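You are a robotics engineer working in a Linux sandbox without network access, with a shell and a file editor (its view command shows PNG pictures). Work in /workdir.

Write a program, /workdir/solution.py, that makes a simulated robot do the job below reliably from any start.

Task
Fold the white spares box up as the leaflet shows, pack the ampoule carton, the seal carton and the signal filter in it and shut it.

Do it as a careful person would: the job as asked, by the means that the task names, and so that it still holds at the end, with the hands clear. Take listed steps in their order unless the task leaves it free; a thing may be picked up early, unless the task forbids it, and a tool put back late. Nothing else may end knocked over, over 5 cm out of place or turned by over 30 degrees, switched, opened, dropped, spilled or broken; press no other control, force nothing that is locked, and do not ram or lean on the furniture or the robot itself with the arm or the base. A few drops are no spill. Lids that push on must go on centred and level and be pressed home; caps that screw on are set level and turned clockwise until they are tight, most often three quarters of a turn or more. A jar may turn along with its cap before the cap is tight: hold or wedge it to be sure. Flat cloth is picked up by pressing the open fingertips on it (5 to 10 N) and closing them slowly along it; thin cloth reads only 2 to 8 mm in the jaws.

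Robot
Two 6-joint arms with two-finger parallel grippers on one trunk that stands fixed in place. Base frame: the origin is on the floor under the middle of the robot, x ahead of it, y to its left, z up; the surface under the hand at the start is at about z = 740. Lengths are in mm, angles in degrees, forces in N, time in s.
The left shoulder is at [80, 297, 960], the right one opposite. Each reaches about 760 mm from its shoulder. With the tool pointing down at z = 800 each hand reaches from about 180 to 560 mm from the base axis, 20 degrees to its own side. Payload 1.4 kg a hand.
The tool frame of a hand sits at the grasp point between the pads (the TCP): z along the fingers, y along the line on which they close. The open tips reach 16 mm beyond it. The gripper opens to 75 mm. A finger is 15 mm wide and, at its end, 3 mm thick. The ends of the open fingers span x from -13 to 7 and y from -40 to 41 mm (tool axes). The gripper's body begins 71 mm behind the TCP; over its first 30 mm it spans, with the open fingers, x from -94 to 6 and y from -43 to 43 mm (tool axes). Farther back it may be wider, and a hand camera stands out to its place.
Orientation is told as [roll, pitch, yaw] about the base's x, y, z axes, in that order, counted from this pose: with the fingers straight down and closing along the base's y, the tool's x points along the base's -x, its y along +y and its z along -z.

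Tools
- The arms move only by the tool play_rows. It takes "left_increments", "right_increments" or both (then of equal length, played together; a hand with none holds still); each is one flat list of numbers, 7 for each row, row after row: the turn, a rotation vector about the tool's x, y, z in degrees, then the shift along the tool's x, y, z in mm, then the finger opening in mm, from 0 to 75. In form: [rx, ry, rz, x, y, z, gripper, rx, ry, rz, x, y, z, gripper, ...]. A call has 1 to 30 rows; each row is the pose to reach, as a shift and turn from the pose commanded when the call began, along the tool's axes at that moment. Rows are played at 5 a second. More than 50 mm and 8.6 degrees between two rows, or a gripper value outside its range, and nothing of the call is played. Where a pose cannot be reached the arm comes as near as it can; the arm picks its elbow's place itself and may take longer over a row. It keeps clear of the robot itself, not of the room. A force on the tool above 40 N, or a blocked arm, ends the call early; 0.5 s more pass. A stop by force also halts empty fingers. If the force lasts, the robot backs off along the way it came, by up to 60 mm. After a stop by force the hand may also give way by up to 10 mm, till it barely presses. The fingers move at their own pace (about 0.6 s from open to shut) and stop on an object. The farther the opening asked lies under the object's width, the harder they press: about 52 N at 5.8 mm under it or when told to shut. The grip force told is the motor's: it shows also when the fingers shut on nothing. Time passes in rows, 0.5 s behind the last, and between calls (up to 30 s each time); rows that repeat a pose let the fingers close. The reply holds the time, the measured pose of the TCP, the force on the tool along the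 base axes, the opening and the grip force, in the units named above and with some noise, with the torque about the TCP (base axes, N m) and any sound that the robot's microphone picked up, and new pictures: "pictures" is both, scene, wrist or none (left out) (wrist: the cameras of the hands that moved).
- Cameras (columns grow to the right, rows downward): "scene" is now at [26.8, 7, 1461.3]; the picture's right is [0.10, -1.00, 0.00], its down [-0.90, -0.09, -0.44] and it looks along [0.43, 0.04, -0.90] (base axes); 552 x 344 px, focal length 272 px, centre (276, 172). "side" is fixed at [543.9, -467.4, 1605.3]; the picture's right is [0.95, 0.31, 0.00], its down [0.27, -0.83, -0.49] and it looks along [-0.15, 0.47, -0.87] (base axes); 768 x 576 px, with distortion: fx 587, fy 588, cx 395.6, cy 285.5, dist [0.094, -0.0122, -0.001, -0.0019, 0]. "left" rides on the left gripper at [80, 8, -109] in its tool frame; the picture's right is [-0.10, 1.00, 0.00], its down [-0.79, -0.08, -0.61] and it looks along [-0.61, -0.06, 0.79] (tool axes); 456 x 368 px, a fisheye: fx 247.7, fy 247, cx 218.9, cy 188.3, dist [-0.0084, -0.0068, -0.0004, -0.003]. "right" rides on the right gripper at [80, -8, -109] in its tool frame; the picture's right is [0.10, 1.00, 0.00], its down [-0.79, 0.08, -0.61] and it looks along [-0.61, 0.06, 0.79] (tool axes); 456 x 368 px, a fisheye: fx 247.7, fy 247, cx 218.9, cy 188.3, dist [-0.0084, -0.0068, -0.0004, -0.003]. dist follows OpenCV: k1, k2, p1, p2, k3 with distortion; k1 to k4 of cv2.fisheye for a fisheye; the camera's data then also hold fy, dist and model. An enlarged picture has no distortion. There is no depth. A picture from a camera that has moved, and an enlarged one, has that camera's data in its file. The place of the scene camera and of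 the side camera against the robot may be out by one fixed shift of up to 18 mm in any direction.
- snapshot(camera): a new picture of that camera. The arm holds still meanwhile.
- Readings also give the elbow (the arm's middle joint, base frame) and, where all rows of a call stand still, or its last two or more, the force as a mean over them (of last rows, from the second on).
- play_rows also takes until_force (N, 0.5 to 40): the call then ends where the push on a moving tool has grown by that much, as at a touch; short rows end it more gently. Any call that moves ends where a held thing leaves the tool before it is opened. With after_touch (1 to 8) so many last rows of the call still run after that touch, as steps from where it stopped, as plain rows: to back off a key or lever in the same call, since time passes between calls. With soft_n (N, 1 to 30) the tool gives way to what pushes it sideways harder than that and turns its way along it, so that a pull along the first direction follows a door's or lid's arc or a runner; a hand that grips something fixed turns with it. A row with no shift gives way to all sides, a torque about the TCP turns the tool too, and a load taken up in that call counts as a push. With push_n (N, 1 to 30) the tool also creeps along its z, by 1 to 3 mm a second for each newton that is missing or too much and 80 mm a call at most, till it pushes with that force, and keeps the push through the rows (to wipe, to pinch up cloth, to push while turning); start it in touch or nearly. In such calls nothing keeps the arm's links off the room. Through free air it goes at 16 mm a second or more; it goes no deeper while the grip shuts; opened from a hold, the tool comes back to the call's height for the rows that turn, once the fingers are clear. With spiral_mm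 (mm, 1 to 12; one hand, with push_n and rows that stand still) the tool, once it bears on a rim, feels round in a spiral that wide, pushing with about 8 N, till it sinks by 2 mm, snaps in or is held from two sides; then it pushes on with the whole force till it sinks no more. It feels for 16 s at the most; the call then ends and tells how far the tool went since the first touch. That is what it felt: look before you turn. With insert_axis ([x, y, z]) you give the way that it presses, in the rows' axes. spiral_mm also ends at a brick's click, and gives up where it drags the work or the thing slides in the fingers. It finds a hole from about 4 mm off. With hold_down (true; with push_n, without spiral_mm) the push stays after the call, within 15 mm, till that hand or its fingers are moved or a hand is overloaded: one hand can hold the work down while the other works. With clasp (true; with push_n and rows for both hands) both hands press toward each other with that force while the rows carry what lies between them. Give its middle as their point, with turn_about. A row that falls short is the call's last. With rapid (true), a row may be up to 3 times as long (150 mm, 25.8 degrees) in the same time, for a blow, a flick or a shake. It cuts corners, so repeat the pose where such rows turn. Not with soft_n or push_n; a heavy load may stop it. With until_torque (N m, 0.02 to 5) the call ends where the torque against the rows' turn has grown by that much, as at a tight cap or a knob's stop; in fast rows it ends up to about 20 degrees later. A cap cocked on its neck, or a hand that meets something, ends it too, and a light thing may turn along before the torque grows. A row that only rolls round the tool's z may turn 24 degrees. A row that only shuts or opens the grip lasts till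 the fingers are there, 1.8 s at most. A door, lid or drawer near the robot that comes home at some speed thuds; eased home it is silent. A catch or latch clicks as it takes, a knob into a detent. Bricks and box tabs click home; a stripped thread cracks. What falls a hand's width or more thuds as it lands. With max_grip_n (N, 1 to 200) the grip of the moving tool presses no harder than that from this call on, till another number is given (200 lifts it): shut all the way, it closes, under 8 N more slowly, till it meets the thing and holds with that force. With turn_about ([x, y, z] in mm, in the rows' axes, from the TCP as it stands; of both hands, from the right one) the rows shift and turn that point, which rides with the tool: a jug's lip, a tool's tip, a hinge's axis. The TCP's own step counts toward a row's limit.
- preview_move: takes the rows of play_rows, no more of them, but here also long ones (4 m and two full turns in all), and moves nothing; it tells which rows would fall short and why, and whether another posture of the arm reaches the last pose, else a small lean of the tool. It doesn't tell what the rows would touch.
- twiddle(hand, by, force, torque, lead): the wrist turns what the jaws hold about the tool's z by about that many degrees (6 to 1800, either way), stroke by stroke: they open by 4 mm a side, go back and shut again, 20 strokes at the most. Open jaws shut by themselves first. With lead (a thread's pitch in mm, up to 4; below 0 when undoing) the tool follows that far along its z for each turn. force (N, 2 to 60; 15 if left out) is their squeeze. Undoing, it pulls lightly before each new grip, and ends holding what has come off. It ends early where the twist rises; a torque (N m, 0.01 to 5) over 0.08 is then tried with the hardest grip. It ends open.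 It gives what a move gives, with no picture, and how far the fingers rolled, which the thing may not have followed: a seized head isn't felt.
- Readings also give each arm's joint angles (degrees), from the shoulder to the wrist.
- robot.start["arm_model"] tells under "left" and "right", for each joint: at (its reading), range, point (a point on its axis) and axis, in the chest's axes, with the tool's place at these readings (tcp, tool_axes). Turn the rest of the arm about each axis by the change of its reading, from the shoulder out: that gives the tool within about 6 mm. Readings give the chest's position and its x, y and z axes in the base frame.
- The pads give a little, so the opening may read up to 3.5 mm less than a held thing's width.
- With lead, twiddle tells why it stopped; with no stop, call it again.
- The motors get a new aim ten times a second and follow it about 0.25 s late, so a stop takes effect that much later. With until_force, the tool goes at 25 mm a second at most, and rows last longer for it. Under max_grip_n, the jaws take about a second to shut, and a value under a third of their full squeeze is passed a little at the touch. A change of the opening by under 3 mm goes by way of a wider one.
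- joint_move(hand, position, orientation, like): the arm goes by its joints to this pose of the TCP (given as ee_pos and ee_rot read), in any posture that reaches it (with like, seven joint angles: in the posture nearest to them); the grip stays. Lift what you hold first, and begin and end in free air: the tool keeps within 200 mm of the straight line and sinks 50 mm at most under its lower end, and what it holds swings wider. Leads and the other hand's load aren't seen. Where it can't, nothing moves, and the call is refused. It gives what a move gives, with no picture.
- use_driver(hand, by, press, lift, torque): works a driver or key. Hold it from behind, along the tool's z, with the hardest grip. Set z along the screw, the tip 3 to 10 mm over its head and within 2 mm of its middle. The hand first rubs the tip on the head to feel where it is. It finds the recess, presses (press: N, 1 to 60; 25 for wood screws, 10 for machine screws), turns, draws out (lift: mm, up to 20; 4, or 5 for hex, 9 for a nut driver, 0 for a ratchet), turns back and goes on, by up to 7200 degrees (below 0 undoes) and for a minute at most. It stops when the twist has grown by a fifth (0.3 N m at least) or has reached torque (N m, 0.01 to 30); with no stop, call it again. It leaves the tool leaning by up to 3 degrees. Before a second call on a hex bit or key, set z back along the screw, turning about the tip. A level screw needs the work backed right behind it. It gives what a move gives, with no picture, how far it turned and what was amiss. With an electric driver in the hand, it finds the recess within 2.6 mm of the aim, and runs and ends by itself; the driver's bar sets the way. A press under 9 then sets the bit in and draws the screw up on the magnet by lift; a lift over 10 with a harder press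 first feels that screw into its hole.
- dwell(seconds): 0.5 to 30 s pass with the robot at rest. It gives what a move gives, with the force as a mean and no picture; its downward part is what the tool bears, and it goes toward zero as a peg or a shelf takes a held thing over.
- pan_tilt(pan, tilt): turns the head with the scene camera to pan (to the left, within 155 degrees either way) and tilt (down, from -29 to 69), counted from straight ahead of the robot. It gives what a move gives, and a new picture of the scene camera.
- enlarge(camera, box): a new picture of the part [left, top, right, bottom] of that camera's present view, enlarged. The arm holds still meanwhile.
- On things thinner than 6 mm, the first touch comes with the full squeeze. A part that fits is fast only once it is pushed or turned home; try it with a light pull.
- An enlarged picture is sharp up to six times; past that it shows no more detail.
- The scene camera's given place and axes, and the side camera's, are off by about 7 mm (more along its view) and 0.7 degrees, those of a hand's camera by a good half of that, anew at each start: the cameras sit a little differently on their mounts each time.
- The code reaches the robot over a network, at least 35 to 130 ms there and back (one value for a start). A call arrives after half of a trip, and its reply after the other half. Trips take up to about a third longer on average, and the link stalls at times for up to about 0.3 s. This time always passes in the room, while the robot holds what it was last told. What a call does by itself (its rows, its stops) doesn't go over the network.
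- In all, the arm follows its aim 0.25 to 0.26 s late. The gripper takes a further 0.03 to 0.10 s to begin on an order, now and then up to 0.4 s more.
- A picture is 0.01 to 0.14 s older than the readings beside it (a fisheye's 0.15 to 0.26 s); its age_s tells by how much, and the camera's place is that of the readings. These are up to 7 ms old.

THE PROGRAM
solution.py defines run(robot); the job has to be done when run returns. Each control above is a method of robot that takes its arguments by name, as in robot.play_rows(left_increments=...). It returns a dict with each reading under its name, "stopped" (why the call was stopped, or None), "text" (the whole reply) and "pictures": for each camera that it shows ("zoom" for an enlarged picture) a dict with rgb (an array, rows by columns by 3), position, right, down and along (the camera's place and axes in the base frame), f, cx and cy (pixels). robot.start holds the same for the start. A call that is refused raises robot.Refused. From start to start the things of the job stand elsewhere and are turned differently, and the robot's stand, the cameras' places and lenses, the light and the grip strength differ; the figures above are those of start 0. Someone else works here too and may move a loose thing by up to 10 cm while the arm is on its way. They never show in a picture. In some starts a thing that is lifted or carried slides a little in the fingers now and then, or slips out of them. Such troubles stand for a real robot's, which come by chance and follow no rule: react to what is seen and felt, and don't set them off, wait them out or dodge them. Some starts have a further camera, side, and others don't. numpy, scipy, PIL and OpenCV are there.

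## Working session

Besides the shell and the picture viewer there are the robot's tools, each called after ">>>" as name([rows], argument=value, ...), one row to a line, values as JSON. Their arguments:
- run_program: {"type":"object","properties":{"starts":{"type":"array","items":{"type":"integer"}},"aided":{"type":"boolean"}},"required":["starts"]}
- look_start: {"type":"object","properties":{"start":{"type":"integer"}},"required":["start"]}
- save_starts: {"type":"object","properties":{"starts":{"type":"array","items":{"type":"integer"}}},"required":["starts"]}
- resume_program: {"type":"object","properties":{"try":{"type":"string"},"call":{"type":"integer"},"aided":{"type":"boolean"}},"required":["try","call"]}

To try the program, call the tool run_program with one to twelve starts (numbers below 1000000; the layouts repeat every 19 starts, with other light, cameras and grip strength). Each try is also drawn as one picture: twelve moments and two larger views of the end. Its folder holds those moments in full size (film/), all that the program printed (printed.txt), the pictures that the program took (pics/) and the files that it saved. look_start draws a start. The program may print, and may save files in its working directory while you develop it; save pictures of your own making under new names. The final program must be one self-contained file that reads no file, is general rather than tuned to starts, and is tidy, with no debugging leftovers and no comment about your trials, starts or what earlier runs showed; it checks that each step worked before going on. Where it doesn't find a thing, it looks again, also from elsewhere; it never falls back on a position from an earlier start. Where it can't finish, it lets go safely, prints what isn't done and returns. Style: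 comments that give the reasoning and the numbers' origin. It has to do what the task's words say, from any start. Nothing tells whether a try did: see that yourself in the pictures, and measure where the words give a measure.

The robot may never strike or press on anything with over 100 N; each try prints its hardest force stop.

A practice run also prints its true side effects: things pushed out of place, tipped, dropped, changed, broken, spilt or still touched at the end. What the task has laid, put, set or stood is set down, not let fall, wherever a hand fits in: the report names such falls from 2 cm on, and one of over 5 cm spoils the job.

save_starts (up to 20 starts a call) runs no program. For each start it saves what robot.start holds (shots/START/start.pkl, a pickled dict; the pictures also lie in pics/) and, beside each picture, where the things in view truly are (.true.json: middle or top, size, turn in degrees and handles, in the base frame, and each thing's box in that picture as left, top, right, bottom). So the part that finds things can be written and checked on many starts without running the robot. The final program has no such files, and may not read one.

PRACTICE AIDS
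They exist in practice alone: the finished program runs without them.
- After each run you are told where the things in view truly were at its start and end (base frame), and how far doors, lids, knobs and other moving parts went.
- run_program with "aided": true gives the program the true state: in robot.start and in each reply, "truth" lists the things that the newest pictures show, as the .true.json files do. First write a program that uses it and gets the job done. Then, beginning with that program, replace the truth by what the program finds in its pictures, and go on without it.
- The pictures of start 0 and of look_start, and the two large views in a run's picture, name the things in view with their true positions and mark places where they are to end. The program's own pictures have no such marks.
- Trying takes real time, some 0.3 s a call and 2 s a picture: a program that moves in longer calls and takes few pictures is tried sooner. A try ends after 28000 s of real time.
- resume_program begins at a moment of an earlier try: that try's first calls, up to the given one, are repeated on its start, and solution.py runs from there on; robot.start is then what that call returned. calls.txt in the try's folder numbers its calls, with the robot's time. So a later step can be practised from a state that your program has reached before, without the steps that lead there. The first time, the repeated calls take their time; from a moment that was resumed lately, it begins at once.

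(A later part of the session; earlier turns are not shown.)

```bash
cd /workdir && ls && wc -l src/* exp.py && cat mk
```

```text
exp.py
exp_ear.py
exp_pinch.py
geo.py
lg
lg2
lib.py
mk
mont.py
old
pics
rect.py
runs
sheet.py
shots
solution.py
src
start0
summ.py
t.py
t2.py
t3.py
t_ramp.py
    1 src/ORDER
  279 src/arm.py
  114 src/box.py
   74 src/dev.py
   47 src/find.py
  151 src/fold.py
   97 src/job.py
   50 src/kin.py
  228 src/see.py
   36 exp.py
 1077 total
#!/usr/bin/env python3
# usage: mk [file...] [RUNNUMBER:mark[:stage]]
import sys,glob,base64,pickle,os
os.chdir('/workdir')
fs=[a for a in sys.argv[1:] if ':' not in a] or ['exp.py']; res='RESUME = None\n'
for a in sys.argv[1:]:
    if ':' in a:
        n,m,*stg=a.split(':'); d=glob.glob('runs/%03d_*'%int(n))[0]; b=open(d+'/mark_%s.pkl'%m,'rb').read()
        res='RESUME = (%r, %r)\n'%(stg[0] if stg else m,base64.b64encode(b).decode()); print('try',d,'call',pickle.loads(b)['n'])
src=''.join(open(f).read() for f in ['src/%s.py'%n for n in open('src/ORDER').read().split()]+fs)+res
compile(src,'solution.py','exec'); open('solution.py','w').write(src)
```

```bash
cd /workdir && cat src/fold.py && cat exp.py && cat src/dev.py
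```

```text
# ---------------------------------------------------------------- folding a panel that lies on the table
def panel_length(name):
    _, at, way, outline = PANELS[name]
    return max(np.dot(np.subtract(corner, at), way) for corner in outline)


class Astride:
    """Poses of a hand that stands astride a crease: one fingertip on the parent panel, the other beyond the panel."""

    def __init__(self, box, name, along, turned):
        _, at, way, _ = PANELS[name]
        self.inward = -box.R @ [*way, 0]
        self.normal = box.R[:, 2]
        self.axis = np.cross(self.normal, self.inward)
        self.crease = box(*at, 0) + along * self.axis
        self.upright = tool_axes(-self.normal, turned * self.axis)
        self.inner = np.sign(self.upright[:, 1] @ self.inward)

    def pose(self, place, height, lean, gap, press=0, shove=0, share=0, outer=False):
        """The inner fingertip's back (or the outer one's pad) at this distance inside the crease and this height.

        The hand leans inward, presses down and shoves inward; `share` of that goes through the outer fingertip.
        """
        at = [0, self.inner * (-gap / 2 if outer else gap / 2 + 3), 16]
        pose = touching(self.crease + place * self.inward + height * self.normal, rv(lean * self.axis) @ self.upright, gap, at,
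                        shove * self.inward - press * UP)
        return pose.but(at=np.array([0, self.inner * (gap / 2 + 1.5) * (1 - 2 * share), 16]))

    def measured(self, arm, outer=False):
        d = arm.point([0, self.inner * (-arm.gap / 2 if outer else arm.gap / 2 + 3), 16]) - self.crease
        return d @ self.inward, d @ self.normal, np.degrees(np.arcsin(-arm.R[:, 2] @ self.inward))


def squeeze_gap(length, place, lean, angle):
    """The gap at which the outer finger holds a panel at this angle, the inner fingertip's back standing at `place`."""
    inner = place * cos(lean) - 3 * sin(lean) - 3
    if angle - lean < 90:       # the pad bears on the panel's edge
        return inner + length * cos(angle - lean) + 1.5 * sin(lean) + 1.5 * sin(angle - lean)
    return ((place - 3 * cos(lean)) * sin(angle) + 3 * sin(lean) * cos(angle) + 1.5 * cos(angle) + 1.5) / sin(angle - lean)


SLIDES = 32     # a panel's edge slides up the pad only if it meets it more steeply than the friction angle, 29 degrees


class Folder(Sight):
    def land(self, arm, astride, place, lean, press, share=0):
        """Set the open hand down, the inner fingertip at this place. Tells where it got to."""
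        rig = self.rig
        rig.must(arm, astride.pose(place, 14, lean, 75), astride.pose(place, 9, lean, 75), speed=60)
        rig.settle(arm)
        rig.must(arm, astride.pose(place, CARD, lean, 75), astride.pose(place, CARD, lean, 75, 6, 0, share),
                 astride.pose(place, CARD, lean, 75, press, 0, share), speed=40)
        arm.trim = np.zeros(3)
        state(self, 'land %.1f' % place, arm, astride, self.name)  # DEV
        return astride.measured(arm)[0]

    def prise(self, arm, name, along, turned):
        """Raise a panel that lies flat or nearly so: pinch its edge against the parent panel and lean the hand over.

        The edge meets the pad too squarely to slide on it, so friction lifts it, and the fingers only keep hold of it.
        """
        rig, length, now = self.rig, panel_length(name), self.box.angle[name]
        astride = Astride(self.box, name, along, turned)
        # At -2.3 degrees the outer fingertip is on the table while the inner one is on the card.
        lean, share = (-2.5, 0.4) if now < 8 else (-1, 0)
        place = self.land(arm, astride, 70.5 - length * cos(now), lean, 24, share)
        contact = squeeze_gap(length, place, lean, now)
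        for gap in (contact - 3, contact - 6.2, contact - 9.4):
            rig.play({arm: [astride.pose(place, CARD, lean + k, gap, 24, 3, 0.8 * share) for k in (0.1, 0, 0.1)]})
            state(self, ' shut %.1f' % gap, arm, astride, name)  # DEV
            if arm.grip > 5:
                break
        else:
            return self.let_go(arm, astride)
        depth = length * sin(now - lean) - place * sin(lean)

        def holding(lean):
            fold = lean + np.degrees(np.arcsin(np.clip((depth + place * sin(lean)) / length, 0, 0.9)))
            return squeeze_gap(length, place, lean, fold) - SL * lean

        for start, end in zip([lean, 8, 20], [8, 20, 32]):
            place += 0.5 * (astride.measured(arm)[0] - place)
            offset = arm.gap - np.interp(start, [0, 20], [1.8, 1.2]) - holding(start)
            if not rig.play({arm: [astride.pose(place - SL * (lean - start), CARD, lean, holding(lean) + offset, 25 - lean / 12, 4)
                                   for lean in np.linspace(start, end, 7)[1:]]}):
                raise Trouble('the pinch was stopped')
            state(self, ' roll %.1f' % arm.goal.gap, arm, astride, name)  # DEV
            if arm.grip < 0.5 and end < 10:
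                break
        self.let_go(arm, astride)

    def let_go(self, arm, astride):
        """Open by steps with the inner fingertip still down, so that the spring of the card cannot throw the blank."""
        place, _, lean = astride.measured(arm)
        opening = [astride.pose(place, CARD, lean, min(75, arm.gap + more), press) for more, press in ((8, 16), (20, 14), (35, 12), (75, 8))]
        self.rig.play({arm: opening + self.rig.line(opening[-1], astride.pose(place, CARD, 8, 75, 8), astride.pose(place, 12, 4, 75))},
                      max_grip_n=200)

    def fold_on(self, arm, name, along, turned, angle):
        """Fold a panel that is already raised farther, to this angle if it goes."""
        rig, length, now = self.rig, panel_length(name), self.box.angle[name]
        astride = Astride(self.box, name, along, turned)
        place = self.land(arm, astride, min(length + 8, 74 - length * cos(now) - 1.5 * sin(now)), 1, 22)
        poses = [arm.goal]
        for fold in np.arange(now, angle + 0.5):
            # From 120 degrees on the outer fingertip rides on the panel, at three quarters of its length.
            ridden = np.degrees(np.arctan2(0.75 * length * sin(fold), place - 3 + 0.75 * length * cos(fold)))
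            lean = min(np.clip((fold - 80) * 0.65, 2, 33), ridden)
            gap = max(0, squeeze_gap(length, place, lean, fold) - 1.5)
            pose = astride.pose(place, CARD, lean, gap, 25, np.interp(fold, [now, now + 30, 140, 170], [2, 6, 6, 3]),
                                np.interp(fold, [70, 130, 170], [0, 0.35, 0.85]))
            if gap < poses[-1].gap - 3.2:
                poses.append(pose)
        rows = rig.line(*poses, pose.but(gap=poses[-1].gap), spin=30)
        if not rig.play({arm: rows + rows[-1:] * 3}, max_grip_n=30):
            raise Trouble('the fold was stopped')
        state(self, ' fold %.0f gap %.1f' % (angle, arm.goal.gap), arm, astride, name)  # DEV
        self.let_go(arm, astride)

    def withdraw(self, arm):
        """After a stop: open, draw back along the fingers, stand the hand upright and lift it."""
        arm.trim = np.zeros(3)
        self.rig.go(arm, Pose(arm.p - 8 * arm.R[:, 2], arm.R, 75), Pose(arm.p + 25 * UP, tool_axes(-UP, arm.R[:, 0]), 75), max_grip_n=200)
        self.rig.travel(arm, arm.goal.raised(50), height=0)

    def crease(self, arm, name, along, turned, rest):
        """Fold a flat panel over so far that it springs back to rest at this angle."""
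        over, above = 15 + rest / 0.6, False
        self.name = name  # DEV
        for _ in range(7):
            if self.box.angle[name] > rest - 3:
                break
            if not above:
                self.rig.travel(arm, Astride(self.box, name, along, turned).pose(15, 55, 0, 75))
                self.look(arm)
            now, above = self.box.angle[name], True
            try:
                if now < SLIDES:
                    self.prise(arm, name, along, turned)
                else:
                    self.fold_on(arm, name, along, turned, over)
            except Trouble:
                self.withdraw(arm)
                above = False
            self.look(arm, {name: (max(0, now - 4), 110)})
            if now >= 60:
                over = min(175, over + (rest - self.box.angle[name]) / 0.6)
        self.rig.go(arm, arm.goal.raised(70))
SL = 0.1
def carry(J,a,u,v,yaw0,x,y,yaw):
    F=J.box; G=Box(x,y,yaw,F.angle); R=rv([0,0,yaw0])@DOWN; rig=J.rig
    rig.travel(a,Pose(F(u,v,85),F.R@R,45)); rig.go(a,Pose(F(u,v,38),F.R@R,45),Pose(F(u,v,38),F.R@R,0))
    rig.go(a,Pose(G(u,v,40),G.R@R,0),Pose(G(u,v,38),G.R@R,0),speed=80); rig.go(a,a.goal.but(gap=45)); rig.go(a,a.goal.raised(70)); J.box=G; J.look(a)
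def s_cal(J):
    J.survey(); log(J.box.o,J.box.yaw,T())
    for a in J.rig.arms: J.calibrate(a)
    J.watch(J.rig.arms[0])
def s_near(J): J.crease(J.rig.arms[1],'side-',-35,-1,82)
def s_far(J):
    R=J.rig.arms[1]
    carry(J,R,-101.5,0,90,350,-80,0)
    J.crease(R,'side+',50,1,82)
def press(J,a,u,v,R,gap,N=20):
    P=touching(J.box(u,v,CARD),R,gap); J.rig.travel(a,P.raised(15)); J.rig.must(a,P,P.but(push=-N*UP),speed=60)
def release(J,a):
    J.rig.must(a,a.goal.raised(3),a.goal.raised(100))
def ear(J,a,name,yaw0,lag):
    su,sv=(1 if name[-1]=='+' else -1),(1 if name[0]=='b' else -1); rig=J.rig
    def pose(phi,h,g):
        B=J.box; return Pose(B(su*102.5,sv*78,h)+rv(UP*su*sv*phi)@B.R@[0,sv*33,0],B.R@rv(UP*(yaw0+su*sv*max(phi,lag)))@DOWN,g)
    log(name,'room',[round(J.room(a,pose(p,44,0))) for p in (0,50,100,150)])
    p0=J.box.angle[name]
    rig.travel(a,pose(p0,100,40)); rig.must(a,pose(p0,44,40))
    rig.play({a:[pose(p,44,40 if p<lag else 0) for p in np.arange(p0,151,7.5)]+[pose(150,44,0)]*5}); hand(J,name,a)
    rig.play({a:[pose(p,44,0) for p in np.arange(150,79,-7.5)]+[pose(82,44,30)]*2+[pose(82,70,30),pose(82,100,30),pose(82,130,30)]})
    J.look(a,{name:(40,110)})
def s_ears(J):
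    L,R=J.rig.arms; B=J.box
    press(J,L,0,105,B.R@rv([-15,0,0])@rv([0,0,-90])@DOWN,75)
    ear(J,R,'front ear-',-90,30); ear(J,R,'front ear+',90,0)
    J.rig.travel(R,R.park()); release(J,L); J.rig.travel(L,L.park()); B=J.box
    press(J,R,0,-115,B.R@rv([15,0,0])@rv([0,0,90])@DOWN,50)
    ear(J,L,'back ear-',90,35); ear(J,L,'back ear+',-90,0)
    release(J,R); J.rig.travel(R,R.park()); J.watch(L)
def run(robot): staged(robot,Folder,[s_cal,s_near,s_far])


# ---------------------------------------------------------------- DEV
import pickle, base64
np.set_printoptions(precision=1, suppress=True, linewidth=220)
def log(*a):
    with open('log.txt', 'a') as f: print(*a, file=f)
LONG = {'side-':'left side','side+':'right side','front ear-':'left front ear','front ear+':'right front ear','back ear-':'left back ear','back ear+':'right back ear','front':'front wall','top':'wall top','inner':'inner wall','back':'back wall','lid':'lid','wing-':'left lid wing','wing+':'right lid wing','flap':'lid flap'}
SHORT = {k: k.replace('front ear','fe').replace('back ear','be').replace('side','s').replace('wing','w').replace('front','fw').replace('inner','iw').replace('back','bw').replace('flap','fl') for k in LONG}
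class Count:
    last = {}; clock = 0; truth = {}; pics = 0
    def __init__(s, robot, n=0): s._r = robot; s.n = n
    def __getattr__(s, k):
        f = getattr(s._r, k)
        if k in ('start', 'Refused'): return f
        def call(**kw):
            s.n += 1; r = f(**kw); Count.clock = r.get('clock', Count.clock)
            Count.truth = {t['name'].replace('white spares box ', ''): t for t in r.get('truth') or []} or Count.truth
            for l in r['text'].split('\n'):
                if l and not l.startswith(('clock', 'left_', 'right_', 'chest', 'head', 'stops so far', 'left joints', 'right joints', 'taken', 'waited')) and 'of its own' not in l: log('    >', k, l[:200])
            return r
        return call
def T(names=None):
    t = Count.truth; b = t.get('white spares box')
    return ' '.join('%s=%.0f' % (SHORT[k], t[v]['now']) for k, v in LONG.items() if v in t and (k in names if names else abs(t[v]['now']) >= 1)) + (' | %d %d %d y%d t%d' % (*b['centre'], b['yaw'], b['tilt']) if b else '')
def state(job, tag, arm, astride, name):
    log(name, tag, 't%.0f' % Count.clock, np.array(astride.measured(arm)), 'N %.0f Fe %.0f' % (arm.force[2], arm.force @ astride.inward), 'g', arm.gap, arm.grip, 'lag %.0f' % np.linalg.norm(arm.sent[0] - arm.told[0]), T([name]).split(' y')[0][:-4])
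def hand(job, tag, arm, at=TIP):
    log(tag, arm.name[0], 't%.0f' % Count.clock, job.box.local(arm.point(at)), 'F', arm.force @ job.box.R, 'g', arm.gap, arm.grip, T())
def draw(view, box, S=2):
    im = view.rgb[..., ::-1].copy(); im[view.hidden > 0] = im[view.hidden > 0] // 2 + np.uint8([40, 0, 0])
    im = cv2.resize(im, None, fx=S, fy=S, interpolation=cv2.INTER_CUBIC)
    _, _, px, n, _ = visible_edges(view, box)
    if len(px):
        ok = steps(view, px, n, 1)[1].max(1) > STEP
        for p, o in zip(px, ok): cv2.circle(im, tuple(np.round(((p + .5) * S - .5) * 16).astype(int).tolist()), 16, (0, 200, 0) if o else (0, 0, 255), -1, cv2.LINE_AA, 4)
    return im
def seen(job, views, error):
    b = job.box; Count.pics += 1
    ims = [draw(v, b) for v in views]; ims = [cv2.resize(i, (i.shape[1] * 600 // i.shape[0], 600), interpolation=cv2.INTER_AREA) for i in ims]
    cv2.imwrite('fit%03d.jpg' % Count.pics, np.hstack(ims))
    with open('views.pkl', 'ab') as f: pickle.dump((Count.pics, [{k: x for k, x in v.__dict__.items() if k != 'level'} for v in views], b.__dict__, Count.truth), f)
    log('  look%d' % Count.pics, *['%d/%d' % support(v, b, reach=1) for v in views], b.o - [0, 0, TABLE], 'y%.1f' % b.yaw, ' '.join('%s=%.0f' % (SHORT[k], a) + ('?' if error[k] > 2 else '') for k, a in b.angle.items() if abs(a) >= 1), '  TRUE', T())
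def zoom(job, P, w=110, cam='scene'):
    c = job.rig.robot.snapshot(camera=cam)['pictures'][cam]; v = View(c); (u, r), w = v.project(np.array(P, float)), 2 * w * c['f'] / np.linalg.norm(P - v.p)
    job.rig.robot.enlarge(camera=cam, box=[int(u - w), int(r - w * .62), int(u + w), int(r + w * .62)]); job.rig.call('dwell', seconds=.5)
def plain(o):
    if isinstance(o, (list, tuple)): return type(o)(plain(x) for x in o)
    if isinstance(o, dict): return {k: plain(x) for k, x in o.items()}
    if type(o).__name__ in globals() and isinstance(globals()[type(o).__name__], type) and hasattr(o, '__dict__'):
        return {'__c': type(o).__name__, **{k: plain(x) for k, x in o.__dict__.items() if k != 'robot' and not isinstance(x, Count)}}
    return o
def unplain(o):
    if isinstance(o, (list, tuple)): return type(o)(unplain(x) for x in o)
    if isinstance(o, dict):
        d = {k: unplain(x) for k, x in o.items() if k != '__c'}
        if '__c' not in o: return d
        x = object.__new__(globals()[o['__c']]); x.__dict__.update(d); return x
    return o
def mark(job, name):
    with open('mark_%s.pkl' % name, 'wb') as f: pickle.dump(dict(n=job.rig.robot.n, job=plain(job)), f)
    log('MARK', name, job.rig.robot.n, Count.clock)
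def staged(robot, cls, stages):
    robot = Count(robot); skip = None
    if RESUME:
        skip, d = RESUME[0], pickle.loads(base64.b64decode(RESUME[1]))
        robot.n = d['n']; job = unplain(d['job']); job.__class__ = cls; job.rig.robot = robot
    else: job = cls(robot)
    for f in stages:
        if skip and f.__name__ != skip: continue
        if not skip: mark(job, f.__name__)
        skip = None
        f(job)
    mark(job, 'end')
```

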